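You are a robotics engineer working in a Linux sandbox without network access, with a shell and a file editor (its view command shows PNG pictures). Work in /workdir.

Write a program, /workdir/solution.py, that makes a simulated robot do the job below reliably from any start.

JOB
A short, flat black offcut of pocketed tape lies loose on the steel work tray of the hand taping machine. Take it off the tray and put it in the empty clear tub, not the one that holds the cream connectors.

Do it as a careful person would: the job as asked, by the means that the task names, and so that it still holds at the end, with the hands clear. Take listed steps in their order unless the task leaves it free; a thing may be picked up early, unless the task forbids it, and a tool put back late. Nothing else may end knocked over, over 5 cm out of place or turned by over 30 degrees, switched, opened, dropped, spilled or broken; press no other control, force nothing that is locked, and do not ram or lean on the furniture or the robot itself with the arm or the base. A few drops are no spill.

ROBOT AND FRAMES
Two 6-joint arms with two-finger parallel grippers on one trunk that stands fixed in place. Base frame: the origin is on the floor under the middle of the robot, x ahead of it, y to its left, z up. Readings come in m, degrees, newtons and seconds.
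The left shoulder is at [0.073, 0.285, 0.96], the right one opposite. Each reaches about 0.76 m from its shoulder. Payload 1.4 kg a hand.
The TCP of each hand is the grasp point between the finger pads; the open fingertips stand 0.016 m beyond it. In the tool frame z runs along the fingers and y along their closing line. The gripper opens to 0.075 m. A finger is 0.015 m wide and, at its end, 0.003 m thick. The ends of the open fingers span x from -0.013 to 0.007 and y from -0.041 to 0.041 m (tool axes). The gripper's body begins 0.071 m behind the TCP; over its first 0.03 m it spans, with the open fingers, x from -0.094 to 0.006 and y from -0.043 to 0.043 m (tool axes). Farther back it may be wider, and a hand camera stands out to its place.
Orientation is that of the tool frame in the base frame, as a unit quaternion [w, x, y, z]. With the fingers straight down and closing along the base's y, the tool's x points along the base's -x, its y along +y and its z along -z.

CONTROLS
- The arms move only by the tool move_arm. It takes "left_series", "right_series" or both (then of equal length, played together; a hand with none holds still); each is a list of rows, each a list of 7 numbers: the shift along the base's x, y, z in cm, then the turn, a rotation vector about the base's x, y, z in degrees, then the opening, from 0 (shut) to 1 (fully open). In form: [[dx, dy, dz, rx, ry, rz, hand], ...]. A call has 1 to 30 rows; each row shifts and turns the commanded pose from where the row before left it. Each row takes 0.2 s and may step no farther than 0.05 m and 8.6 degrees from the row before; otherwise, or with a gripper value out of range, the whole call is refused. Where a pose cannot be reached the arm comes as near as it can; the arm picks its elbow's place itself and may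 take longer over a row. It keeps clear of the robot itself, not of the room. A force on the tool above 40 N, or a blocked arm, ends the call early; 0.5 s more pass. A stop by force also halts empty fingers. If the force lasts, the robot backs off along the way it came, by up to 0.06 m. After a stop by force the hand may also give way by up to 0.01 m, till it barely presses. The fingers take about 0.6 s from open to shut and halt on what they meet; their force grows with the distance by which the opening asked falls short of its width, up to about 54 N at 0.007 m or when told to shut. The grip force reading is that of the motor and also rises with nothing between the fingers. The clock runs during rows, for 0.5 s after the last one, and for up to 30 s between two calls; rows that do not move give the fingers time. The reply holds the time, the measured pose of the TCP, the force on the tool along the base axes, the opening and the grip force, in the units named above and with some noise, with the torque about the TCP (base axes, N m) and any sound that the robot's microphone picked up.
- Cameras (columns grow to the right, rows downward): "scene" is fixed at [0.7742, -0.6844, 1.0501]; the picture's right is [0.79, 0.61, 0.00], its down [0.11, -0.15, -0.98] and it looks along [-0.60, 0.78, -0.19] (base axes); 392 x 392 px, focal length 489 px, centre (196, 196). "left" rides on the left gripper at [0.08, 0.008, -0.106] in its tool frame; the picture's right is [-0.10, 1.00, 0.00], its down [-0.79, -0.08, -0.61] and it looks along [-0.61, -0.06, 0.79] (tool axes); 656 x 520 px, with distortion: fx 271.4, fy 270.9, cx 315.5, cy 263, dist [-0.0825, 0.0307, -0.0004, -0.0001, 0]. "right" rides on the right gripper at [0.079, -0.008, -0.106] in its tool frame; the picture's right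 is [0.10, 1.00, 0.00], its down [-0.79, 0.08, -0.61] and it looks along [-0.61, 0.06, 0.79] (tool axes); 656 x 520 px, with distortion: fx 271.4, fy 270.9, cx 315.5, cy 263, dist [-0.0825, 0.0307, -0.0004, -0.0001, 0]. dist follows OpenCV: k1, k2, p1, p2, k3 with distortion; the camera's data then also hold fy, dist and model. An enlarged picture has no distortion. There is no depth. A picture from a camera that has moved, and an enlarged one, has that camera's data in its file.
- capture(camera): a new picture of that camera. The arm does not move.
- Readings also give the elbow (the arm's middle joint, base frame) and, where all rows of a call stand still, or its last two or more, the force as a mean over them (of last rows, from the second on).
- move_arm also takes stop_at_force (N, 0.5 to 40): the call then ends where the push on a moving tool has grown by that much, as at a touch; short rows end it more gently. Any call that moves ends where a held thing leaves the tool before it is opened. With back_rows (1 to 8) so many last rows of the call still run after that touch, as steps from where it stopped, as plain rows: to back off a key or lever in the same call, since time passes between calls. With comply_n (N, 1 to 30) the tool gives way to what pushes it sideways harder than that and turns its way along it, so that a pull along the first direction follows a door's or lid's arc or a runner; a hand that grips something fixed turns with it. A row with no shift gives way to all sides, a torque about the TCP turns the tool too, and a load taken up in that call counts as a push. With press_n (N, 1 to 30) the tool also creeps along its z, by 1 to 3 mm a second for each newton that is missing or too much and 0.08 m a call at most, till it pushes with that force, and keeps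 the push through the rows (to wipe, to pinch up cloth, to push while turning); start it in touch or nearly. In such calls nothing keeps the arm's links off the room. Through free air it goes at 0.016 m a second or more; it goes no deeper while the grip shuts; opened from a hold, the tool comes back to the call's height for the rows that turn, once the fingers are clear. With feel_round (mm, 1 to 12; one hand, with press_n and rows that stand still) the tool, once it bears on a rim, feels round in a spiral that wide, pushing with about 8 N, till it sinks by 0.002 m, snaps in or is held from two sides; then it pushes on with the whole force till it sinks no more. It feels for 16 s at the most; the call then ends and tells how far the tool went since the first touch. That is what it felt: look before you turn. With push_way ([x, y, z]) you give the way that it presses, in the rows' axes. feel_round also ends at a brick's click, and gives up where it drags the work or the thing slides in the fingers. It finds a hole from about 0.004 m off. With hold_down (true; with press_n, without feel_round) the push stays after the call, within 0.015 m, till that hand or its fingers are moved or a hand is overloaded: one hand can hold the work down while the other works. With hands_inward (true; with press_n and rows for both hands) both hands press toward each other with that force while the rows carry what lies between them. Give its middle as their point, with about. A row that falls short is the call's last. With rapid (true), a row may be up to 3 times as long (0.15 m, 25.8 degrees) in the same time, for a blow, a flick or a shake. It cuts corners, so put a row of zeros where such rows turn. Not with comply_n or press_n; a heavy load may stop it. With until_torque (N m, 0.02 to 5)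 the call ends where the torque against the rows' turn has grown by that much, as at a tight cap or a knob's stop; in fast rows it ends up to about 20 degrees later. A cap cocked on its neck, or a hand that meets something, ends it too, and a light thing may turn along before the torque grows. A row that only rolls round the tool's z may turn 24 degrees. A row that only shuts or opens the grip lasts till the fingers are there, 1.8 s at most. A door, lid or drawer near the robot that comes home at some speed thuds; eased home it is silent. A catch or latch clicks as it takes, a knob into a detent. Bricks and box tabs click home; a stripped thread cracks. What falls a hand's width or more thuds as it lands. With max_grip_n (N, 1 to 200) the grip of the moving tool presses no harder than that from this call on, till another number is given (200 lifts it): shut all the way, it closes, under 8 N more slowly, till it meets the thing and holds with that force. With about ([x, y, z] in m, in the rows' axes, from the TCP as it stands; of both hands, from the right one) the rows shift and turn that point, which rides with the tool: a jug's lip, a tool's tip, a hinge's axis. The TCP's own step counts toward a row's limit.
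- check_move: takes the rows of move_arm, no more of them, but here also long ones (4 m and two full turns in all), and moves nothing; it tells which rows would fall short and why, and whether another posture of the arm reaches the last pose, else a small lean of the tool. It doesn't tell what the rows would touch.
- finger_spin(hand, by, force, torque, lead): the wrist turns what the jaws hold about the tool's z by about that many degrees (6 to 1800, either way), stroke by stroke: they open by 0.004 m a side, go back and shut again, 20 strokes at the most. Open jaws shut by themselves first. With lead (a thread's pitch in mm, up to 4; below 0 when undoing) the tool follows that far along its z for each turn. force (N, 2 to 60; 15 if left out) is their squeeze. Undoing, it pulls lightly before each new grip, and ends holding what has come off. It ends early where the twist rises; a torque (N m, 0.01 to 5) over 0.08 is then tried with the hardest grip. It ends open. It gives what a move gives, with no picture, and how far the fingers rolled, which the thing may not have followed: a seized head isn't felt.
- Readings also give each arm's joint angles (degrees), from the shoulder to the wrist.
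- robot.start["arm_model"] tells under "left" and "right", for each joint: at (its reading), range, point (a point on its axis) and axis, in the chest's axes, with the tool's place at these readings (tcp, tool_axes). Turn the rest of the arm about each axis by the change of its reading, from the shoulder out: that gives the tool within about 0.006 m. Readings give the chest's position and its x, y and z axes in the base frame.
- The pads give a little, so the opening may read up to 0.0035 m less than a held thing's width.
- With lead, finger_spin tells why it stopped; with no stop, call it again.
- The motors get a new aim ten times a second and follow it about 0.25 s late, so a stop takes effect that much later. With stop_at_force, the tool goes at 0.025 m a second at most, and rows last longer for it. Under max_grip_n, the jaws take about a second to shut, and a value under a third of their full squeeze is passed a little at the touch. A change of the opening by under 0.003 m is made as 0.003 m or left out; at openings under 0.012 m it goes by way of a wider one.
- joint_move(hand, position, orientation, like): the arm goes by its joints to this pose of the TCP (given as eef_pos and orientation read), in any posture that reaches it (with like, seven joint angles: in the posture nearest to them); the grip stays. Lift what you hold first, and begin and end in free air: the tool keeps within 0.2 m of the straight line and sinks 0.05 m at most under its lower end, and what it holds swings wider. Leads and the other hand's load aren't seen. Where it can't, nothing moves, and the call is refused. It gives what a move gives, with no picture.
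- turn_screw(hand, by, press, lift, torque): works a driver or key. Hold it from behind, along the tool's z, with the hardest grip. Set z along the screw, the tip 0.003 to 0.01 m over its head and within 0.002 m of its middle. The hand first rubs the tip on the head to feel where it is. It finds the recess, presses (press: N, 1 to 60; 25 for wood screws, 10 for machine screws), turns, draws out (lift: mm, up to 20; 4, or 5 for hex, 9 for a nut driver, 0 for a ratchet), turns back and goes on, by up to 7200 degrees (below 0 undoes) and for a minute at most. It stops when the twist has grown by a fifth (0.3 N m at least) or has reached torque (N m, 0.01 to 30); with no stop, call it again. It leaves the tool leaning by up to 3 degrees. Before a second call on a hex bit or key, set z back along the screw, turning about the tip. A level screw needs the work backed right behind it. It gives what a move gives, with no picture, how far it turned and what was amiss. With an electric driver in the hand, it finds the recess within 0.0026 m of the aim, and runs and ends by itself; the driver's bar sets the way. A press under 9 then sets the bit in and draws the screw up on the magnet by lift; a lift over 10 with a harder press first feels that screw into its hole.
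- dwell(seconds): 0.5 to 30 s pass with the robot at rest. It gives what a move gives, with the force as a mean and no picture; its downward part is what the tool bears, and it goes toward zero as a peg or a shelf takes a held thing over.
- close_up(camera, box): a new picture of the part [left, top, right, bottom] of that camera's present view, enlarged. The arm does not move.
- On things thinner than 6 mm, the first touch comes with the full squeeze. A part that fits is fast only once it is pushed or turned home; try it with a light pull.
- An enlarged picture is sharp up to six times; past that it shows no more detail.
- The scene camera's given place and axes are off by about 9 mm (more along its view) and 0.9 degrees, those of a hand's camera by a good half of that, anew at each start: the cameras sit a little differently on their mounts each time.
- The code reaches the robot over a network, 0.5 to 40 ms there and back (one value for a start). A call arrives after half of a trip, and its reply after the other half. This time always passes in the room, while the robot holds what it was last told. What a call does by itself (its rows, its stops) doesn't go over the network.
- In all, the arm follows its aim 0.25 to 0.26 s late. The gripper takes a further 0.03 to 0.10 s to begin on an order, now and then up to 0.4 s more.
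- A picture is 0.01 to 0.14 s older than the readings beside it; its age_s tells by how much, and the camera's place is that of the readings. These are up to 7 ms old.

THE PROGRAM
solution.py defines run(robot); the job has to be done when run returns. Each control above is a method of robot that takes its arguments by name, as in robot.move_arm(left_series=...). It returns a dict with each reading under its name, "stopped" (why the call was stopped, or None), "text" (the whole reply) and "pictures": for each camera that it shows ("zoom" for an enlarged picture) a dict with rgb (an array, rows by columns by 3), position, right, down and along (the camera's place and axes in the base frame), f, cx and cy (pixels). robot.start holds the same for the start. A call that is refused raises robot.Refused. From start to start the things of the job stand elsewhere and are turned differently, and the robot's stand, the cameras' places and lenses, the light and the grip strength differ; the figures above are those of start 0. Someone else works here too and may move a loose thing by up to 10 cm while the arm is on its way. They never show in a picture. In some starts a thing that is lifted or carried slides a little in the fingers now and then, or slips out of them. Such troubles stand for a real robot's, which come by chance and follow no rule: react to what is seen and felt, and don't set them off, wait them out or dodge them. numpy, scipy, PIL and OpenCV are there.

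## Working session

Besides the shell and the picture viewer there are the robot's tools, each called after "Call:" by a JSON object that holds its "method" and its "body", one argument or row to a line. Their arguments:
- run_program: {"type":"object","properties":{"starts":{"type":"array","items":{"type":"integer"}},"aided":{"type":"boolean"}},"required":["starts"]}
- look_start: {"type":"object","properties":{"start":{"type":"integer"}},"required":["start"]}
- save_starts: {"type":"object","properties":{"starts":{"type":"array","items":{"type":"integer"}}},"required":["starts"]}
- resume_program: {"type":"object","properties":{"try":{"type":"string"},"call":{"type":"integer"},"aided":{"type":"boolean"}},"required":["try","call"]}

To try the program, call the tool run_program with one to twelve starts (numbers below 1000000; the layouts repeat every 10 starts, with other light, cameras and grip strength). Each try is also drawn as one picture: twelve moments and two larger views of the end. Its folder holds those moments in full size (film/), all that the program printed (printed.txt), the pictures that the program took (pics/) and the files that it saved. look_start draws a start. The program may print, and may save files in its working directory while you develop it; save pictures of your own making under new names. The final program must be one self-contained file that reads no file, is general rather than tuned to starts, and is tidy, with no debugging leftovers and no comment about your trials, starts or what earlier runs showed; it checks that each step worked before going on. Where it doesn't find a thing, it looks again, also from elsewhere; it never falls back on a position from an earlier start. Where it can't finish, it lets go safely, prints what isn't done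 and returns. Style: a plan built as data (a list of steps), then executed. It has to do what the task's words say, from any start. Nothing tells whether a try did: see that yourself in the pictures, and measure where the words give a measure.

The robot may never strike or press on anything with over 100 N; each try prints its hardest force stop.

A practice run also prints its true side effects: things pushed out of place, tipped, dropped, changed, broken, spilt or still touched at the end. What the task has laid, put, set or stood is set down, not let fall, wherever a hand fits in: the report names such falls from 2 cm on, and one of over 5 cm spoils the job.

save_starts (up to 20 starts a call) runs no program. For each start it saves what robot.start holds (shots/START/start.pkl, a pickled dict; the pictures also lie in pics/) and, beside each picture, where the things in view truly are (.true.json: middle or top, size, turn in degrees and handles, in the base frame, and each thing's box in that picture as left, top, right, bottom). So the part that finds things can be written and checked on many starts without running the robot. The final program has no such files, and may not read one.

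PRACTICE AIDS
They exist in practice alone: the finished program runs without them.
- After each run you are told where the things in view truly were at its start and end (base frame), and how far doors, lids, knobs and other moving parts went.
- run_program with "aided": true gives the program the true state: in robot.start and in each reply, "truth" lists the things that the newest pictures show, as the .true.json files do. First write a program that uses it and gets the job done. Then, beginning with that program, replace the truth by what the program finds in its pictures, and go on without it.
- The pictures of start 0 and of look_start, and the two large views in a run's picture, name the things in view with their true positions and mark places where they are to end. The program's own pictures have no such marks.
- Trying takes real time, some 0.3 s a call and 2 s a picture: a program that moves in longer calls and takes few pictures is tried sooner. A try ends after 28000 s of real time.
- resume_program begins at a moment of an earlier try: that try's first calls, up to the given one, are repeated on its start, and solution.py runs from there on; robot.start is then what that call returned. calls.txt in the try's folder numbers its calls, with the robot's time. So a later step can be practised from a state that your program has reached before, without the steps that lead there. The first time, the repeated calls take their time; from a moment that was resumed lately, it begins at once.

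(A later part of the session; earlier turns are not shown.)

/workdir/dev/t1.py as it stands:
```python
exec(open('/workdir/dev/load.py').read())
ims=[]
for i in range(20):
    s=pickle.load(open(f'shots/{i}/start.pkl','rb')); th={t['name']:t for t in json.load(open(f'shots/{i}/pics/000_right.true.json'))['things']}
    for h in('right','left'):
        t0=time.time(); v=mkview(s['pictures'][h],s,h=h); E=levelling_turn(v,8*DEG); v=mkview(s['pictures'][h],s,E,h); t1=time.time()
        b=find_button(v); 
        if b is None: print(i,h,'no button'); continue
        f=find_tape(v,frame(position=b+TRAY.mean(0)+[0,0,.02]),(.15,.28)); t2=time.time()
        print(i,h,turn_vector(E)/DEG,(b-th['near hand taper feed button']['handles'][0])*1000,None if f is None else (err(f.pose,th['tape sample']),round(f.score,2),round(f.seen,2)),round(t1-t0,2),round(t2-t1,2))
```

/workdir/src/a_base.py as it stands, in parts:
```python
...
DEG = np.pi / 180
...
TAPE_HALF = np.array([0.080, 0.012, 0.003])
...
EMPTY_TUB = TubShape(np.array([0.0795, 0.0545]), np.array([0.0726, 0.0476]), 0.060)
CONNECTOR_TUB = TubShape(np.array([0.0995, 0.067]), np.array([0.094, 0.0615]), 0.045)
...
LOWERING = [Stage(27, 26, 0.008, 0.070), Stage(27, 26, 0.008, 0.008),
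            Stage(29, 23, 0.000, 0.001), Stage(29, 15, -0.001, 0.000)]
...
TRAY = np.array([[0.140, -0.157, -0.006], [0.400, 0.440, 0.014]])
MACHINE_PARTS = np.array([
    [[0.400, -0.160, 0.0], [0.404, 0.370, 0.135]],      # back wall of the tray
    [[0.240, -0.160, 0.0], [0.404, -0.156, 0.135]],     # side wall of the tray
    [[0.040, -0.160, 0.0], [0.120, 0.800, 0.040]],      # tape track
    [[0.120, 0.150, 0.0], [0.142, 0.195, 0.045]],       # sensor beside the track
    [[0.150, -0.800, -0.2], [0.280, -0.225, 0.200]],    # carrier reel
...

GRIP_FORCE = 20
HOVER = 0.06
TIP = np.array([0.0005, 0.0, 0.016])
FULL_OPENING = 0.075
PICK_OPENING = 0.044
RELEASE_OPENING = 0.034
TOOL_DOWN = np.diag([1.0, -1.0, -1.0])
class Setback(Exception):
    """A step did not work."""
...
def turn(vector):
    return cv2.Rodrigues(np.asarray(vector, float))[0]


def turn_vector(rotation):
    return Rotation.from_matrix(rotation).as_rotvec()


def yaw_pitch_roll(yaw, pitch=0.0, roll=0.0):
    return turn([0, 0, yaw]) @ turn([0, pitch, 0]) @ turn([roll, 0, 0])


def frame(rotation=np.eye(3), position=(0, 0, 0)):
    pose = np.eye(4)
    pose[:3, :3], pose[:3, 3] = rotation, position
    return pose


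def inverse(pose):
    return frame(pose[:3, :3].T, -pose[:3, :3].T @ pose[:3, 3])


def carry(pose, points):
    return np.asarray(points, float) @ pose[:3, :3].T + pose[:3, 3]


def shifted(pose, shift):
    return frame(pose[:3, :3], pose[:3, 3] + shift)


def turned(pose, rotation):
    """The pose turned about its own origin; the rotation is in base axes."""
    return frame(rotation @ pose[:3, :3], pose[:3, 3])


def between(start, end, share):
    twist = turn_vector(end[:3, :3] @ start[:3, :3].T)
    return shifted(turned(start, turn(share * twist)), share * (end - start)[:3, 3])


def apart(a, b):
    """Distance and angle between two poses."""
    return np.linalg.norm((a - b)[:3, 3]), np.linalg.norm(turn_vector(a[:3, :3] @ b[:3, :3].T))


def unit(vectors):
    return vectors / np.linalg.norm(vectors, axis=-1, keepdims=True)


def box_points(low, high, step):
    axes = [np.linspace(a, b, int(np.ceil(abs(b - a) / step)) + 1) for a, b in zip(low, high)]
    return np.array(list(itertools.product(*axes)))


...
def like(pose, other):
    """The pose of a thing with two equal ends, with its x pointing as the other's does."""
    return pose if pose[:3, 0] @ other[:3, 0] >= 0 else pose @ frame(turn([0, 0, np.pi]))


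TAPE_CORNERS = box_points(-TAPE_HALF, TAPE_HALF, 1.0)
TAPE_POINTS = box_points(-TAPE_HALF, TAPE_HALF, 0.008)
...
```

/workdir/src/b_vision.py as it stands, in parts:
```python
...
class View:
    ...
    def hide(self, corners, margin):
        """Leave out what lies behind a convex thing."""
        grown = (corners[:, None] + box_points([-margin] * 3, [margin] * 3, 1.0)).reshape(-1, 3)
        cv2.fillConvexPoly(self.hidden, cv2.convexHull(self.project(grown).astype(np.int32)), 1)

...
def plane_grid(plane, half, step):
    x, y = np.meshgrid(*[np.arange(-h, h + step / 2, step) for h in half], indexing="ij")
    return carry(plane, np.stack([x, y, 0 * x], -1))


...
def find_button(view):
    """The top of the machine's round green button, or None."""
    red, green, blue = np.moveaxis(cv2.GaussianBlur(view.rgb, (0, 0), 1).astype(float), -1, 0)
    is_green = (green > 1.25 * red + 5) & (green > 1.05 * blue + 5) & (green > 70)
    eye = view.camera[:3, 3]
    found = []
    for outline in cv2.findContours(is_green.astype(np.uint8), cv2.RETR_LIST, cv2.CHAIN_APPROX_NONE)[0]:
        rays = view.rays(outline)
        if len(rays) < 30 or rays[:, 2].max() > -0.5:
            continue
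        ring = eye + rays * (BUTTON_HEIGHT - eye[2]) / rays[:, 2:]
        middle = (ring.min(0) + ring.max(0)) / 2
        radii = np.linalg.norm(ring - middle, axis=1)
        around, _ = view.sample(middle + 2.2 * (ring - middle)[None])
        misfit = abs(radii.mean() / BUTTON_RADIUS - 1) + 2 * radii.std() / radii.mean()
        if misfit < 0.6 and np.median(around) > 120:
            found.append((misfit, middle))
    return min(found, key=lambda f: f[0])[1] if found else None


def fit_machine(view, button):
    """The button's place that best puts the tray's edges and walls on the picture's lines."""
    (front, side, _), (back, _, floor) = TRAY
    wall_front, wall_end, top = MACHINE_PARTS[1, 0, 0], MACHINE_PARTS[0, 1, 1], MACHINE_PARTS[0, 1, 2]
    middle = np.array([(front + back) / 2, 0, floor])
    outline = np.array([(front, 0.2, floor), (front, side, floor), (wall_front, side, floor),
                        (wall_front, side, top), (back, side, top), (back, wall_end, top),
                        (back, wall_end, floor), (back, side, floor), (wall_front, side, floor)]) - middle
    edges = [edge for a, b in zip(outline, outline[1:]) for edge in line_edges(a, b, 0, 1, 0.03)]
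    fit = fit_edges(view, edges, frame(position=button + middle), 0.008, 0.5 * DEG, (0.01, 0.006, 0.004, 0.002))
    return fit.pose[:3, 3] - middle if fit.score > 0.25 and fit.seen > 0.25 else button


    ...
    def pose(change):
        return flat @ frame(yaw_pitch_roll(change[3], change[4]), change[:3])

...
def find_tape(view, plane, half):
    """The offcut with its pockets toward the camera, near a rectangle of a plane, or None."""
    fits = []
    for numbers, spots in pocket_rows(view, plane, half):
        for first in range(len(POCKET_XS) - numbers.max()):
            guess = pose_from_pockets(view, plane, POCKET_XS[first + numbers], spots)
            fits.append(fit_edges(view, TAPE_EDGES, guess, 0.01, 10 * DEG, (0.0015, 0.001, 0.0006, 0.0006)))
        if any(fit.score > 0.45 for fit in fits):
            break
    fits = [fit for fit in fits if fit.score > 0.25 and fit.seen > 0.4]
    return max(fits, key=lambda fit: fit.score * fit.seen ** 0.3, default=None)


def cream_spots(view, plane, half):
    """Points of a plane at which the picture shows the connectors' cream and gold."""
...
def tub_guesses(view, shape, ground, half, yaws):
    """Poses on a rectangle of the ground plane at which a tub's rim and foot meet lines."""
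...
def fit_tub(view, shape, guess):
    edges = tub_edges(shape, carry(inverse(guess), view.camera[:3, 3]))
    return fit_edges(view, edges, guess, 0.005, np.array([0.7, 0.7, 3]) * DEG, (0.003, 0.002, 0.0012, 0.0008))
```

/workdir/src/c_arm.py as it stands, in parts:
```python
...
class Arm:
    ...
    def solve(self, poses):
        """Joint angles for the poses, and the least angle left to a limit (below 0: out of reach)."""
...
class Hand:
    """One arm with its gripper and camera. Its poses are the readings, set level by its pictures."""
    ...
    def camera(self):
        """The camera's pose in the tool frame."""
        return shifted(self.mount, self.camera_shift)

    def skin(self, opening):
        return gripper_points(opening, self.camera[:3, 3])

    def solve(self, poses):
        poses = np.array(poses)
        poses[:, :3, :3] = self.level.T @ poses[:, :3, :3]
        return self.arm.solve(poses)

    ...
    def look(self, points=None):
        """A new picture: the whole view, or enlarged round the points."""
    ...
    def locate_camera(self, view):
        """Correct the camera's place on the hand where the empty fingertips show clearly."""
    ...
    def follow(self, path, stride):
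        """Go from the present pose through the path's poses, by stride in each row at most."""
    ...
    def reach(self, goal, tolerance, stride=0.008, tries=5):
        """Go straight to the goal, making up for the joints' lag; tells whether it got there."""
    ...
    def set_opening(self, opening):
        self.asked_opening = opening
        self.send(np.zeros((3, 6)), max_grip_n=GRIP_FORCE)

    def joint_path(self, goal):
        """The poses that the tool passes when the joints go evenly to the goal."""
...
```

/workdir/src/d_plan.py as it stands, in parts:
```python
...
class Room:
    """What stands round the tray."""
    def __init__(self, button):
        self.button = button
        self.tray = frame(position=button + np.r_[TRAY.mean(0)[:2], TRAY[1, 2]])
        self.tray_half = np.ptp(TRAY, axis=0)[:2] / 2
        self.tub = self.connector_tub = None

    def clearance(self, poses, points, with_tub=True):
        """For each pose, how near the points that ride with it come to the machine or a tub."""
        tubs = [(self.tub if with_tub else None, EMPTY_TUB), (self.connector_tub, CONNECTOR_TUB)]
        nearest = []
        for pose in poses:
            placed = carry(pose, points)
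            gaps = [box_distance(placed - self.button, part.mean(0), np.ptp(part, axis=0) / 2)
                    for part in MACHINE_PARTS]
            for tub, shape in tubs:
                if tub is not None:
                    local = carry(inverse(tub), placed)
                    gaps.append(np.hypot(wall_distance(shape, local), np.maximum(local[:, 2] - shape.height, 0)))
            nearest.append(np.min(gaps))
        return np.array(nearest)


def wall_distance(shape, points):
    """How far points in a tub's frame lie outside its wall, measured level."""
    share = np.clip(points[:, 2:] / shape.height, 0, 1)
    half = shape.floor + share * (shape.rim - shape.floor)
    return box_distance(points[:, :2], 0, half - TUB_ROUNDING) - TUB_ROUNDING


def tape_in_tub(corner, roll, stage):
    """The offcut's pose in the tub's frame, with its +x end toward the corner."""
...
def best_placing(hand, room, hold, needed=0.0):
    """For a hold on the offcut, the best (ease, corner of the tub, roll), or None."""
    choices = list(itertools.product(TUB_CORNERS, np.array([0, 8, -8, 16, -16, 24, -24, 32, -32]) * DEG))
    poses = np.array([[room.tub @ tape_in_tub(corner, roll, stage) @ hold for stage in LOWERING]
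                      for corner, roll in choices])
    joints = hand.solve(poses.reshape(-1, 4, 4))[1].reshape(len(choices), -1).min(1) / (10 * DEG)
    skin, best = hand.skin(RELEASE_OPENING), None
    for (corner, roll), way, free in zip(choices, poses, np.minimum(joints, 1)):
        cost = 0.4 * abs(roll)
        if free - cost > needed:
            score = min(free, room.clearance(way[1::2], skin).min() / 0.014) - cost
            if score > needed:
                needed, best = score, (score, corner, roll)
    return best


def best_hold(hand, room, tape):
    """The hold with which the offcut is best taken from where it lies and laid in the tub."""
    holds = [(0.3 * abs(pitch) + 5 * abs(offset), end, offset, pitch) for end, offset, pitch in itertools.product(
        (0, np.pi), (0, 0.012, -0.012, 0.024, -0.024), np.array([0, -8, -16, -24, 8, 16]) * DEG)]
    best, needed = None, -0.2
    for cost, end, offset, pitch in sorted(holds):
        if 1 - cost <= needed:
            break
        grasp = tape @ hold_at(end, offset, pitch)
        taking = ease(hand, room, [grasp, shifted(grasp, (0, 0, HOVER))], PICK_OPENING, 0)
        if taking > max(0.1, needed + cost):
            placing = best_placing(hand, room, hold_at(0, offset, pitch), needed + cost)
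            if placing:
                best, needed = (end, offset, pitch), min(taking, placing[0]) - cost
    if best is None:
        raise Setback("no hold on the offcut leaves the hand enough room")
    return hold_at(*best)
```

```bash
cd /workdir && python3 - <<'EOF'
p='/workdir/src/b_vision.py'; s=open(p).read()
s=s.replace('''    wall_front, wall_end, top = MACHINE_PARTS[1, 0, 0], MACHINE_PARTS[0, 1, 1], MACHINE_PARTS[0, 1, 2]
''','''    wall_front, (_, wall_end, top), ridge = MACHINE_PARTS[1, 0, 0], MACHINE_PARTS[0, 1], back + 0.002
''').replace("(back, side, top), (back, wall_end, top),","(ridge, side, top), (ridge, wall_end, top),")
s=s.replace("fit.score > 0.25 and fit.seen > 0.25 else button","fit.score > 0.2 and fit.seen > 0.25 else button")
s=s.replace("is_green = (green > 1.25 * red + 5) & (green > 1.05 * blue + 5) & (green > 70)","is_green = (green > 1.15 * red + 5) & (green > 1.05 * blue + 5) & (green > 70)")
s=s.replace('''    fits = [fit for fit in fits if fit.score > 0.25 and fit.seen > 0.4]
''','''    fits = [fit for fit in fits if fit.score > 0.25 and fit.seen > 0.4
            and np.all(np.abs(carry(inverse(plane), fit.pose[:3, 3])) < (*half, 0.05))]
''')
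s+='''

def find_tub(view, shape, ground, half, yaws):
    """The best fit of a tub that stands on a rectangle of the ground plane."""
    fits = [fit_tub(view, shape, guess) for guess in tub_guesses(view, shape, ground, half, yaws)[:6]]
    return max(fits, key=lambda fit: fit.score * fit.seen ** 0.3)
'''
open(p,'w').write(s)
p='/workdir/src/d_plan.py'; s=open(p).read()
s=s.replace('''        self.button = button
        self.tray = frame(position=button + np.r_[TRAY.mean(0)[:2], TRAY[1, 2]])
        self.tray_half = np.ptp(TRAY, axis=0)[:2] / 2
        self.tub = self.connector_tub = None
''','''        self.button, self.tub, self.connector_tub = button, None, None

    @property
    def tray(self):
        """The middle of the tray's top."""
        return frame(position=self.button + np.r_[TRAY.mean(0)[:2], TRAY[1, 2]])
''')
s=s.replace("def clearance(self, poses, points, with_tub=True):","def clearance(self, poses, points):").replace("(self.tub if with_tub else None, EMPTY_TUB)","(self.tub, EMPTY_TUB)")
s=s.replace("/ 0.014","/ 0.012")
s=s.replace("np.array([0, 8, -8, 16, -16, 24, -24, 32, -32]) * DEG","np.array(sorted(range(-32, 33, 4), key=abs)) * DEG")
s=s.replace("(0.3 * abs(pitch) + 5 * abs(offset), end, offset, pitch)","(0.5 * abs(pitch - 6 * DEG) + 10 * abs(offset), end, offset, pitch)")
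s=s.replace("(0, 0.012, -0.012, 0.024, -0.024), np.array([0, -8, -16, -24, 8, 16]) * DEG","(0, 0.008, -0.008, 0.018, -0.018), np.array([-8, 0, 8, 16, 24]) * DEG")
open(p,'w').write(s)
p='/workdir/src/a_base.py'; s=open(p).read()
s=s.replace("MACHINE_PARTS = np.array([","TRAY_HALF = np.ptp(TRAY, axis=0)[:2] / 2\nMACHINE_PARTS = np.array([")
s=s.replace("GRIP_FORCE = 20\n","""# Places to look from: the tool's position from the button, and its yaw in degrees.
LOOKOUTS = [((0.19, 0.00, 0.23), 0), ((0.19, 0.15, 0.23), 0), ((0.24, -0.03, 0.21), -70),
            ((0.22, 0.12, 0.21), 60), ((0.12, -0.05, 0.25), 0), ((0.24, 0.10, 0.21), -60)]
PARKING = (0.22, 0.25, 1.0)
MOST_SETBACKS = 10

GRIP_FORCE = 20
""")
open(p,'w').write(s)
EOF
cat > src/e_steps.py <<'EOF'


# ---------------------------------------------------------------- the steps

class Job:
    """What the steps know and hand on to each other."""

    def __init__(self, robot):
        self.hand, self.spare_hand = Hand(robot, "right"), Hand(robot, "left")
        self.room = None
        self.tape = None        # the offcut's pose where it lies
        self.hold = None        # the tool's pose in the offcut's frame
        self.grasp = None       # the tool's pose where it took the offcut
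        self.placing = None     # the corner of the tub and the roll to go in with
        self.held = self.over_floor = self.done = False

    @property
    def carried(self):
        """The offcut's pose while it is held."""
        return self.hand.pose @ inverse(self.hold)

    def pose_at(self, stage):
        return self.room.tub @ tape_in_tub(*self.placing, stage) @ self.hold


def travel(job, goal):
    """Take the working hand to the goal along an arch that keeps clear of everything."""
    hand = job.hand
    path = hand.joint_path(goal)
    points = hand.skin(max(hand.opening, hand.asked_opening))
    if job.held:
        points = np.vstack([points, carry(inverse(job.hold), TAPE_POINTS)])
    arch = np.sqrt(np.abs(np.sin(np.linspace(0, np.pi, len(path)))))
    best, most = path, -np.inf
    for bump in sorted(itertools.product((0, -0.025), (0, 0.025), (0, 0.02, 0.04, 0.07)), key=np.linalg.norm):
        way = np.array([shifted(pose, share * np.array(bump)) for pose, share in zip(path, arch)])
        free = min(job.room.clearance(way[1:-1], points).min() / 0.022,
                   hand.solve(way[1:-1])[1].min() / (4 * DEG), 1)
        if free > most + 0.1:
            best, most = way, free
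        if most > 0.9:
            break
    hand.follow(best[1:], 0.025)


def rise(job, height):
    """Take the working hand straight up till its fingertips are that high over the tray."""
    hand = job.hand
    lift = job.room.tray[2, 3] + height - carry(hand.pose, TIP)[2]
    if lift > 0.005:
        ways = [shifted(hand.pose, (-back * lift, 0, lift)) for back in (0, 0.15, 0.3, 0.5)]
        slack = np.minimum(hand.solve(ways)[1], 4 * DEG)
        hand.reach(ways[slack.argmax()], 0.008, stride=0.012, tries=3)


def lookout(hand, position, yaw):
    """A pose with the fingers down, leaning away from the shoulder as far as the reach needs."""
    outward = unit((position - hand.arm.points[0]) * (1, 1, 0))
    upright = frame(turn([0, 0, np.pi + yaw]) @ TOOL_DOWN, position)
    poses = [turned(upright, turn(np.cross(outward, (0, 0, lean * DEG)))) for lean in range(0, 45, 3)]
    return poses[np.minimum(hand.solve(poses)[1], 8 * DEG).argmax()]


def tub_outline(tub, shape, margin):
    return carry(tub, box_points([*(-shape.rim - margin), 0], [*(shape.rim + margin), shape.height], 1.0))


def tape_outline(tape, margin):
    return carry(tape, box_points(-TAPE_HALF - margin, TAPE_HALF + margin, 1.0))


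def settled(tape):
    """The offcut's pose without the slight tilts that come from measuring."""
    yaw, pitch, roll = Rotation.from_matrix(tape[:3, :3]).as_euler("ZYX")
    return frame(yaw_pitch_roll(yaw, pitch * (abs(pitch) > 5 * DEG), roll * (abs(roll) > 10 * DEG)), tape[:3, 3])


def lies_in(tub, tape):
    """Whether the whole offcut is inside the tub's walls and no higher than its rim."""
    corners = carry(inverse(tub) @ tape, TAPE_CORNERS)
    return wall_distance(EMPTY_TUB, corners).max() < 0.008 and corners[:, 2].max() < EMPTY_TUB.height + 0.003


def find_machine(job):
    """Place the machine by its green button."""
    hands = (job.hand, job.spare_hand)
    views = [hand.view(hand.wide_picture) for hand in hands]
    for shift in ((0, 0, 0), (-0.04, -0.04, 0.02), (0.10, 0, 0)):
        if any(shift):
            job.hand.reach(shifted(job.hand.pose, shift), 0.02, stride=0.025)
            views = [hand.look() for hand in hands]
        for view in views:
            button = find_button(view)
            if button is not None:
                job.room = Room(fit_machine(view, button))
                return
    raise Setback("the taping machine was not found")


def park_spare_hand(job):
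    hand = job.spare_hand
    hand.follow(hand.joint_path(lookout(hand, np.array(PARKING), 0))[1:], 0.03)
    if np.linalg.norm(hand.pose[:3, 3] - PARKING) > 0.05:
        raise Setback("the left hand is still in the way")


def find_tubs(job, wide, close):
    """Look for the tub with the connectors and for the empty one, as far as they are not known."""
    room, yaws = job.room, np.arange(0, 180, 4) * DEG
    cream = cream_spots(wide, shifted(room.tray, (0, 0, 0.015)), TRAY_HALF - 0.02)
    if room.connector_tub is None and len(cream) > 30:
        middle = frame(position=np.r_[np.median(cream, axis=0)[:2], room.tray[2, 3]])
        room.connector_tub = find_tub(wide, CONNECTOR_TUB, middle, (0.03, 0.04), yaws).pose
    if room.tub is None:
        rough = find_tub(close, EMPTY_TUB, room.tray, TRAY_HALF - 0.04, yaws).pose
        tub = fit_tub(job.hand.look(tub_outline(rough, EMPTY_TUB, 0.015)), EMPTY_TUB, rough)
        inside = wall_distance(EMPTY_TUB, carry(inverse(tub.pose), cream)) < 0
        if tub.score > 0.33 and tub.seen > 0.6 and inside.sum() < 10:
            room.tub = tub.pose


def survey(job):
    """Find the tubs and the offcut, from one place after another till they are seen."""
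    hand, room = job.hand, job.room
    job.tape, hand.asked_opening = None, FULL_OPENING
    for number, (place, yaw) in enumerate(LOOKOUTS):
        travel(job, lookout(hand, room.button + place, yaw * DEG))
        if number == 0:
            room.tub = room.connector_tub = None
        wide = hand.look()
        hand.locate_camera(wide)
        room.button = fit_machine(wide, room.button)
        ahead = frame(position=np.r_[room.tray[0, 3], hand.pose[1, 3], room.tray[2, 3]])
        close = hand.look(plane_grid(ahead, (TRAY_HALF[0] + 0.02, 0.16), 0.02).reshape(-1, 3))
        find_tubs(job, wide, close)
        for view in (close, wide):
            if job.tape is None:
                fit = find_tape(view, shifted(room.tray, (0, 0, 0.02)), TRAY_HALF + 0.03)
                job.tape = fit and settled(fit.pose)
        if job.tape is not None and room.tub is not None:
            job.done = lies_in(room.tub, job.tape)
            return
    raise Setback("the offcut was not found" if job.tape is None else "the empty tub was not found")


def see_tape_again(job):
    """Measure the lying offcut afresh from close by."""
    view = job.hand.look(np.vstack([tape_outline(job.tape, 0.015), carry(job.hand.pose, fingertips(job.hand))]))
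    job.hand.locate_camera(view)
    fit = find_tape(view, job.tape, (0.11, 0.05))
    if fit is None:
        raise Setback("the offcut is no longer where it was")
    tape = like(settled(fit.pose), job.tape)
    distance, angle = apart(tape, job.tape)
    if distance > 0.03 or angle > 15 * DEG:
        raise Setback("the offcut has moved")
    job.tape = tape


def fingertips(hand):
    side = hand.opening / 2 + 0.015
    return box_points((-0.03, -side, -0.005), (0.012, side, 0.018), 1.0)


def line_up(job):
    """Bring the open fingers just over the offcut, steering by the hand's camera."""
    hand = job.hand
    job.hold = best_hold(hand, job.room, job.tape)
    hand.asked_opening = PICK_OPENING
    travel(job, shifted(job.tape @ job.hold, (0, 0, HOVER)))
    for height in (0.035, 0.02, 0.014, 0.012):
        see_tape_again(job)
        miss = carry(inverse(job.tape), carry(hand.pose, TIP)) - carry(job.hold, TIP)
        if abs(miss[0]) < 0.005 and abs(miss[1]) < 0.003 and miss[2] < 0.026:
            return
        hand.reach(shifted(job.tape @ job.hold, (0, 0, height)), 0.003, tries=3)
    if abs(miss[1]) > 0.006:
        raise Setback("the fingers did not come over the offcut")


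def check_grip(job):
    if not 0.016 < job.hand.opening < 0.029:
        raise Setback("the offcut is not between the fingers")


def grip(job):
    """Set the fingertips lightly on the tray on both sides of the offcut, and shut them."""
    hand = job.hand
    grasp = job.tape @ job.hold
    hand.follow([shifted(grasp, (0, 0, -0.006))], 0.004)
    if hand.pose[2, 3] > grasp[2, 3] - 0.001:
        hand.follow([shifted(grasp, (0, 0, -0.003))], 0.004)
    job.grasp, job.held = hand.pose, True
    job.tape = like(job.tape, grasp)
    job.hold = inverse(job.tape) @ grasp
    hand.set_opening(0)
    check_grip(job)


def see_hold(job, view):
    """Measure how the offcut sits in the fingers."""
    check_grip(job)
    fit = find_tape(view, job.carried, (0.11, 0.03))
    if fit is None:
        raise Setback("the offcut is not seen in the fingers")
    tape = like(fit.pose, job.carried)
    across = view.tool[:3, 1] * np.sign(view.tool[:3, 1] @ tape[:3, 1])
    normal = unit(np.cross(tape[:3, 0], across))
    tape[:3, 1:3] = np.c_[np.cross(normal, tape[:3, 0]), normal]
    job.hold = inverse(tape) @ view.tool


def choose_placing(job):
    best = best_placing(job.hand, job.room, job.hold, -0.1)
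    if best is None:
        raise Setback("the offcut cannot go into the tub the way it is held")
    job.placing = best[1:]


def lift(job):
    rise(job, EMPTY_TUB.height + 0.015)
    see_hold(job, job.hand.look(tape_outline(job.carried, 0.015)))


def see_tub_and_hold(job, search):
    """Measure the held offcut and the tub in one picture; tells whether the tub showed clearly."""
    room = job.room
    view = job.hand.look(np.vstack([tape_outline(job.carried, 0.01), tub_outline(room.tub, EMPTY_TUB, 0.015)]))
    see_hold(job, view)
    view.hide(carry(job.carried, TAPE_CORNERS), 0.001)
    ground = frame(turn([0, 0, np.arctan2(room.tub[1, 0], room.tub[0, 0])]), room.tub[:3, 3])
    tub = find_tub(view, EMPTY_TUB, ground, (search, search), np.arange(-6, 7, 2) * DEG)
    clear = tub.score > 0.33 and tub.seen > 0.4
    if clear:
        room.tub = tub.pose
    return clear


def bring_over_tub(job):
    """Hold the offcut sloping over the tub, with its low end over a corner."""
    choose_placing(job)
    travel(job, job.pose_at(LOWERING[0]))
    for _ in range(4):
        if not see_tub_and_hold(job, 0.03):
            raise Setback("the tub is no longer where it was")
        choose_placing(job)
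        distance, angle = apart(job.hand.pose, job.pose_at(LOWERING[0]))
        if distance < 0.012 and angle < 6 * DEG:
            return
        travel(job, job.pose_at(LOWERING[0]))
    raise Setback("the offcut did not come over the tub")


def lower(job):
    """Set the low end on the tub's floor in the corner, then bring the other end under the rim."""
    hand = job.hand
    above, inside, seated, flat = LOWERING
    hand.reach(between(job.pose_at(above), job.pose_at(inside), 0.3), 0.003)
    hand.reach(job.pose_at(inside), 0.002)
    see_tub_and_hold(job, 0.008)
    job.over_floor = True
    hand.reach(job.pose_at(seated), 0.002, stride=0.005, tries=3)
    hand.reach(job.pose_at(flat), 0.002, stride=0.005, tries=3)
    see_tub_and_hold(job, 0.008)


def release(job):
    """Open just enough to free the offcut, and draw the fingers out of the tub."""
    hand = job.hand
    job.tape = job.carried
    hand.set_opening(RELEASE_OPENING)
    job.held = job.over_floor = False
    rise(job, EMPTY_TUB.height + 0.04)


def check(job):
    hand, room = job.hand, job.room
    view = hand.look(tub_outline(room.tub, EMPTY_TUB, 0.02))
    tape = find_tape(view, job.tape, (0.11, 0.05))
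    if tape is None:
        raise Setback("the offcut is not seen in the tub")
    view.hide(carry(tape.pose, TAPE_CORNERS), 0.001)
    tub = find_tub(view, EMPTY_TUB, room.tub, (0.015, 0.015), np.arange(-6, 7, 2) * DEG)
    if tub.score < 0.33 or not lies_in(tub.pose, tape.pose):
        raise Setback("the offcut is not seen wholly in the tub")
    place, yaw = LOOKOUTS[0]
    travel(job, lookout(hand, room.button + place, yaw * DEG))
    job.done = True


def let_go(job):
    """Set down whatever is held, and take the hand up clear of the tray."""
    hand = job.hand
    if job.held and hand.opening > 0.003 and not job.over_floor:
        rise(job, EMPTY_TUB.height + 0.04)
        travel(job, shifted(job.grasp, (0, 0, HOVER)))
        hand.reach(job.grasp, 0.003, tries=3)
    if job.held:
        hand.set_opening(RELEASE_OPENING)
    job.held = job.over_floor = False
    if job.room is not None:
        rise(job, EMPTY_TUB.height + 0.04)


# Each step checks its own outcome; after a setback the plan goes on from back_to.
Step = namedtuple("Step", "name action back_to")
PLAN = [
    Step("find the machine", find_machine, "find the machine"),
    Step("park the left hand", park_spare_hand, "park the left hand"),
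    Step("survey the tray", survey, "survey the tray"),
    Step("line up over the offcut", line_up, "survey the tray"),
    Step("grip the offcut", grip, "survey the tray"),
    Step("lift the offcut", lift, "survey the tray"),
    Step("bring it over the empty tub", bring_over_tub, "survey the tray"),
    Step("lower it into the tub", lower, "survey the tray"),
    Step("release it", release, "survey the tray"),
    Step("check that it lies in the tub", check, "survey the tray"),
]


def run(robot):
    job, names = Job(robot), [step.name for step in PLAN]
    index = setbacks = 0
    while not job.done:
        step = PLAN[index]
        try:
            step.action(job)
            index += 1
        except (Setback, robot.Refused) as trouble:
            print(f"Setback in '{step.name}': {trouble}")
            let_go(job)
            setbacks += 1
            if setbacks > MOST_SETBACKS:
                print("Not done: the offcut is not seen to lie in the empty tub.")
                return
            index = names.index(step.back_to)
    print("Done: the offcut lies in the empty tub.")
EOF
cat > dev/wrap.py <<'EOF'


# ---- practice wrapper
import pickle as _pk, time as _tm
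np.set_printoptions(precision=1, suppress=True, linewidth=220)
_run = run
_S = dict(log=[], th={}, job=None, step='')
def _ypr(T): return Rotation.from_matrix(T[:3,:3]).as_euler('ZYX',degrees=True)
def _err(T,name,dz=0):
    t=_S['th'].get(name)
    if T is None: return 'None'
    y=_ypr(T)
    if t is None: return str(np.r_[T[:3,3]*1000,y])
    y[0]=(y[0]-t['yaw']+90)%180-90
    return 'err'+str(np.r_[(T[:3,3]+[0,0,dz]-t['centre'])*1000,y])+' true tilt %s'%t.get('tilt')
class _Proxy:
    def __init__(s,r): s.r=r; s.start=r.start; s.Refused=r.Refused; s.last=r.start
    def _note(s,r):
        for t in r.get('truth') or []: _S['th'][t['name']]=t
    def move_arm(s,**k):
        r=s.r.move_arm(**k); s.last=r; s._note(r)
        side='right' if 'right_series' in k else 'left'; rows=np.array(k[side+'_series'])
        print('      mv',side[0],len(rows),'t=%.1f'%r['t'],'cmd',rows[:,:3].sum(0)*10,rows[:,3:6].sum(0),'pos',np.array(r[side+'_eef_pos'])*1000,'F',r[side+'_force'],'w %.1f'%(r[side+'_width']*1000),r[side+'_finger_force'],r['stopped'] or '', 'SOUND '+r['text'] if any(w in r['text'] for w in('thud','sound','heard')) else '')
        return r
    def _pic(s,r,k):
        s._note(r); j=_S['job']; h=j.hand if k['camera']==j.hand.side else j.spare_hand
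        _S['log'].append(dict(pic=list(r['pictures'].values())[0],cam=k['camera'],box=k.get('box'),tag=_S['step'],truth=r.get('truth'),read={a:b for a,b in s.last.items() if a not in('pictures','text')},
            tool=h.pose,camera=h.pose@h.camera,opening=h.opening,tape=j.tape,hold=j.hold,held=j.held,tub=j.room and j.room.tub,button=j.room and j.room.button))
        print('    pic',len(_S['log'])-1,k.get('box'))
        return r
    def capture(s,**k): return s._pic(s.r.capture(**k),k)
    def close_up(s,**k): return s._pic(s.r.close_up(**k),k)
def _trace(name,after):
    f=globals()[name]
    def g(*a,**k):
        t=_tm.process_time(); r=f(*a,**k); print('    ',name,after(r,*a),'(%.1fs)'%(_tm.process_time()-t)); return r
    globals()[name]=g
_TUB='near hand taper reject tub'
_trace('find_tape',lambda r,*a: r and (_err(r.pose,'tape sample'),'%.2f %.2f'%(r.score,r.seen)))
_trace('find_tub',lambda r,v,sh,*a: (_err(r.pose,_TUB if sh is EMPTY_TUB else 'connector feed tub',sh.height/2),'%.2f %.2f'%(r.score,r.seen)))
_trace('best_hold',lambda r,*a:(r[:3,3]*1000,_ypr(r)))
_trace('choose_placing',lambda r,j:(j.placing[0],round(j.placing[1]/DEG),'yaw',round(_ypr(j.pose_at(LOWERING[0]))[0]%360-180),'hold',j.hold[:3,3]*1000,_ypr(j.hold)))
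_trace('see_tape_again',lambda r,j:('tip in tape',carry(inverse(j.tape),carry(j.hand.pose,TIP))*1000,'cam',j.hand.camera_shift*1000,round(j.hand.camera_score,2)))
def _rel(tub,tape):
    c=carry(inverse(tub)@tape,TAPE_CORNERS); lo,hi=(c[4:],c[:4]) if c[4:,2].mean()<c[:4,2].mean() else (c[:4],c[4:])
    return 'low wall %.1f z %.1f | high wall %.1f z %.1f..%.1f | ypr %s'%(wall_distance(EMPTY_TUB,lo).max()*1000,lo[:,2].min()*1000,wall_distance(EMPTY_TUB,hi).max()*1000,hi[:,2].min()*1000,hi[:,2].max()*1000,_ypr(inverse(tub)@tape))
_trace('see_tub_and_hold',lambda r,j,*a:(r,_rel(j.room.tub,j.carried),'hold',j.hold[:3,3]*1000,_ypr(j.hold)))
_trace('lies_in',lambda r,tub,tape:(r,_rel(tub,tape)))
_J=Job
def Job(robot):
    j=_J.__new__(_J); _S['job']=j; j.__init__(robot); print('level',turn_vector(j.hand.level)/DEG); return j
def _named(st):
    def act(job):
        _S['step']=st.name; print('==',st.name); return st.action(job)
    return st._replace(action=act)
PLAN=[_named(s) for s in PLAN]
def run(robot):
    p=_Proxy(robot); p._note(robot.start)
    try: _run(p)
    finally: _pk.dump(_S['log'],open('log.pkl','wb'))
EOF
cat > build.sh <<'EOF'
#!/bin/sh
cd /workdir; cat src/*.py > solution.py; [ "$1" = dev ] && cat dev/wrap.py >> solution.py; python3 -c "import ast;ast.parse(open('solution.py').read())"; wc -l solution.py
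EOF
chmod +x build.sh; ./build.sh dev; python3 dev/t4.py | grep right; python3 dev/t1.py | cut -c1-150
```

```text
1140 solution.py
0 right 0.2s hold [ 1.7  0.  13.6] 8.0 graspyaw 107.0 place 0.97 yaw -54.0 roll 4.0 slack [33.4 34.2 37.8 40.1 43.5] clear [10.3] [57.1 26.2 19.3 13.4]
1 right 2.5s hold [-6.3  0.  13.6] 8.0 graspyaw -77.0 place 0.73 yaw -71.0 roll -12.0 slack [14.3 14.2 26.  27.9 29.4] clear [21.6] [49.5 24.  13.9  9.8]
2 right 1.8s hold [-4.1  0.  13.9] 16.0 graspyaw 116.0 place 0.93 yaw 73.0 roll 4.0 slack [39.1 26.5 33.4 34.1 13.1] clear [35.8] [42.4 24.6 14.7 11.4]
3 right 0.5s hold [-6.3  0.  13.6] 8.0 graspyaw 59.0 place 0.91 yaw 59.0 roll 8.0 slack [40.2 35.6 42.6 42.3 23.5] clear [16.2] [43.4 15.7 14.4 11.6]
4 right 0.5s hold [-2.7  0.  13.5] -8.0 graspyaw -90.0 place 0.92 yaw 73.0 roll 12.0 slack [ 8.9 21.6 32.1 31.7 13.6] clear [13.6] [57.  26.1 16.7 13.7]
5 right 1.3s hold [-16.3   0.   13.6] 8.0 graspyaw 75.0 place 0.86 yaw -74.0 roll -16.0 slack [47.4 22.2 22.2 24.  25.1] clear [9.7] [42.8 25.1 17.3 11.6]
6 right 0.1s hold [ 1.7  0.  13.6] 8.0 graspyaw 117.0 place 0.94 yaw -52.0 roll -4.0 slack [33.9 16.1 27.3 30.3 25.9] clear [20.1] [59.1 23.5 13.9 11.7]
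7 right 0.6s hold [-6.3  0.  13.6] 8.0 graspyaw 118.0 place 0.94 yaw -65.0 roll -8.0 slack [42.4 12.  23.  25.2 27.6] clear [18.7] [45.8 26.1 16.3 12.9]
8 right 1.3s hold [ 3.9  0.  13.9] 16.0 graspyaw -77.0 place 0.83 yaw 122.0 roll 20.0 slack [13.2 11.  21.4 15.1 16.2] clear [12.] [22.6 20.4 11.2 11.6]
9 right 0.0s hold [ 1.7  0.  13.6] 8.0 graspyaw 108.0 place 1.00 yaw 101.0 roll 0.0 slack [49.3 26.7 38.  35.2 32.4] clear [15.9] [45.8 25.6 16.3 14.6]
0 right [-1.3  4.7 -2.4] [5.1 0.4 0. ] (array([  4.7,   6.7, -10.7,   0. ,  -0.5,  -2.6]), np.float64(0.5), np.float64(1.0)) 0.19 0.11
0 left [ 0.8 -1.9  1.1] [-1.3  4.5  0. ] (array([-7. ,  9.6, 12.4,  0.7,  2.6,  1.1]), np.float64(0.45), np.float64(1.0)) 0.19 0.09
1 right [ 1.  -0.1 -1.3] [-4.8 -0.4  0. ] (array([-5.1, -0.1,  5.4,  0.2, -0. ,  4.8]), np.float64(0.49), np.float64(1.0)) 0.18 0.07
1 left [-0.5  1.4 -5.2] [ 4.1 -1.3  0. ] None 0.18 0.32
2 right [-1.2  2.1  0.9] [2.2 8.7 0. ] (array([ 2.7,  9.9, -1.1,  0.5, -1.1, -2.7]), np.float64(0.41), np.float64(0.78)) 0.16 0.53
2 left [ 0.8 -0.5  1.2] [-2.9 -0.5  0. ] (array([-4.1,  2.1, 10.2, -0.2,  0. ,  2. ]), np.float64(0.48), np.float64(0.98)) 0.18 0.07
3 right [ 0.3  0.  -2.5] [-1.1 -4.8  0. ] (array([-5.8, -5.4,  6.2, -0.2,  2.1, -2.6]), np.float64(0.38), np.float64(0.73)) 0.16 0.51
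3 left [0.6 0.5 2.3] [ 2.7 -3.7  0. ] (array([ 2.8, -5.8, -4.4, -0.8,  0.8, -8.7]), np.float64(0.34), np.float64(0.8)) 0.18 0.33
4 right [-1.2 -2.8  0.2] [ 2.  -1.2  0. ] (array([-1.3,  1.9, -0.3, -0.7,  1.5, -3.9]), np.float64(0.47), np.float64(1.0)) 0.18 0.06
4 left [-1.4 -0.7  1.8] [-7.2  4.1  0. ] None 0.17 0.21
5 right [-2.6  2.   0.3] [ 1.9 -4.5  0. ] (array([-5.1, -3.7,  7.5, -1.7,  3.2, -2.2]), np.float64(0.46), np.float64(0.67)) 0.15 0.2
5 left [0.3 1.1 5.2] [ 6.5 -2.1  0. ] None 0.16 0.42
6 right [ 1.4 -1.2 -0.2] [-3.1 -1.7  0. ] (array([-3.4, -0.6,  3. ,  0.1, -0.2,  5.5]), np.float64(0.47), np.float64(1.0)) 0.17 0.06
6 left [ 2.4 -2.  -5.3] [1.5 2.7 0. ] (array([-5.2,  3.9,  6. ,  2.5, -4.3, -0.2]), np.float64(0.45), np.float64(0.45)) 0.17 0.56
7 right [ 1.6  0.1 -2.7] [ 9.1 -5.3  0. ] (array([  8.2,  -2.6, -11.6,   0.8,   0.4,   3.5]), np.float64(0.45), np.float64(1.0)) 0.18 0.44
7 left [ 0.3  2.4 -2.2] [-0.9 -3.5  0. ] (array([-2.4, -3.9,  1.7,  0.6,  0.9,  0.1]), np.float64(0.5), np.float64(1.0)) 0.19 0.05
8 right [-1.5 -2.5 -2.8] [-1.   0.7  0. ] (array([-2.4,  1.9,  2.5, -1.2, -1.5,  3.8]), np.float64(0.39), np.float64(0.9)) 0.16 0.53
8 left [1.4 0.3 0.1] [-2.2 -6.6  0. ] None 0.16 0.18
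9 right [0.2 0.  2.6] [5.5 1.5 0. ] (array([ 4.8,  3.8, -1.3,  0.2, -0.4,  2.7]), np.float64(0.54), np.float64(1.0)) 0.18 0.06
9 left [-2.2  3.4 -1.1] [-7.9 -2.4  0. ] (array([-11. ,  -0.5,   9.2,   1. ,   1.8,   3.8]), np.float64(0.34), np.float64(0.96)) 0.16 0.18
10 right [ 0.1  4.5 -2.7] [2.5 1.2 0. ] (array([ 5.6,  3.8, -0.8,  1.7,  2.8,  4.6]), np.float64(0.44), np.float64(0.75)) 0.16 0.49
10 left [ 0.7 -1.9  0.9] [-1.7 -1.9  0. ] (array([-2.2, -0.5,  8.6, -0.1, -0.1,  3.2]), np.float64(0.5), np.float64(1.0)) 0.18 0.11
11 right [-0.   0.3 -1.6] [ 5.9 -1.1  0. ] (array([  6.3,   4.3, -10. ,   0.3,   0.6,  -5.3]), np.float64(0.43), np.float64(0.91)) 0.17 0.26
11 left [-0.3  0.6 -5.3] [ 2.6 -4.9  0. ] (array([-5.7, 12.7,  6.8,  2.9,  3.9,  1.7]), np.float64(0.38), np.float64(0.51)) 0.17 0.19
12 right [-0.9  2.2  1.5] [4.2 8.7 0. ] (array([ 5.1, 10.8, -3.6,  0.1, -0.4, -3.3]), np.float64(0.49), np.float64(0.79)) 0.17 0.06
12 left [ 0.5 -0.6  1.2] [-1.2  3.8  0. ] (array([-3.1,  5.5,  8.4,  0.1,  0.4,  1.9]), np.float64(0.54), np.float64(0.82)) 0.18 0.06
13 right [-0.  -0.3 -2.5] [-3.6 -5.1  0. ] (array([-6.3, -5.5,  7.3, -0.2,  1.1, -2.3]), np.float64(0.55), np.float64(0.78)) 0.17 0.07
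13 left [-0.5  1.1  2.1] [-5.3 -2.4  0. ] (array([-35.2,  -2.7,  35.8,  23.5, -29.7,  -4.3]), np.float64(0.36), np.float64(0.67)) 0.16 0.1
14 right [-0.9 -3.   0.4] [ 1.1 -5.2  0. ] (array([-0.5, -4.4,  3.7, -0.5,  1. , -4.5]), np.float64(0.43), np.float64(0.88)) 0.16 0.4
14 left [-1.6 -0.5  1.8] [-1.3 -0.7  0. ] None 0.17 0.17
15 right [-2.4  2.5 -0.1] [4.5 6.1 0. ] (array([ 7.1,  9.6, -2.9,  0.4,  1.4,  3.1]), np.float64(0.52), np.float64(0.65)) 0.17 0.06
15 left [0.7 0.8 4.8] [-1.7 -0.5  0. ] (array([-5.9,  0.3,  3.8,  2.7, -3.6, -2.2]), np.float64(0.54), np.float64(0.49)) 0.18 0.19
16 right [ 1.7 -0.6 -0.9] [ 0.7 -5.7  0. ] (array([ 0.7, -4.9,  1.7,  1.8,  2. ,  4.6]), np.float64(0.45), np.float64(0.99)) 0.17 0.07
16 left [ 2.3 -2.  -5.2] [-1.5  2.8  0. ] (array([ 0.3,  0.6, -0.3, -1.1, -2.8,  3.6]), np.float64(0.4), np.float64(0.5)) 0.17 0.4
17 right no button
17 left [ 0.5  2.1 -2.3] [-0.2 -6.   0. ] (array([-3.1, -4.4,  8. ,  0.5, -1.6, -0.5]), np.float64(0.39), np.float64(1.0)) 0.17 0.18
18 right [-1.5 -2.5 -2.9] [ 1.5 -0.2  0. ] (array([2. , 0.2, 3.5, 0.2, 0.3, 4.1]), np.float64(0.48), np.float64(0.7)) 0.17 0.27
18 left [ 1.4  0.1 -0.9] [-7.8 -1.5  0. ] None 0.18 0.3
19 right [ 0.4 -0.4  2.3] [-0.3  1.8  0. ] (array([-0.3,  1.5, -2.9,  0.1, -0.5,  2.7]), np.float64(0.45), np.float64(1.0)) 0.17 0.43
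19 left [-2.1  2.8 -1.4] [2.6 3.4 0. ] (array([-2.2,  6. , 11.6,  1.1, -2.2, -0.8]), np.float64(0.51), np.float64(0.88)) 0.18 0.06
```

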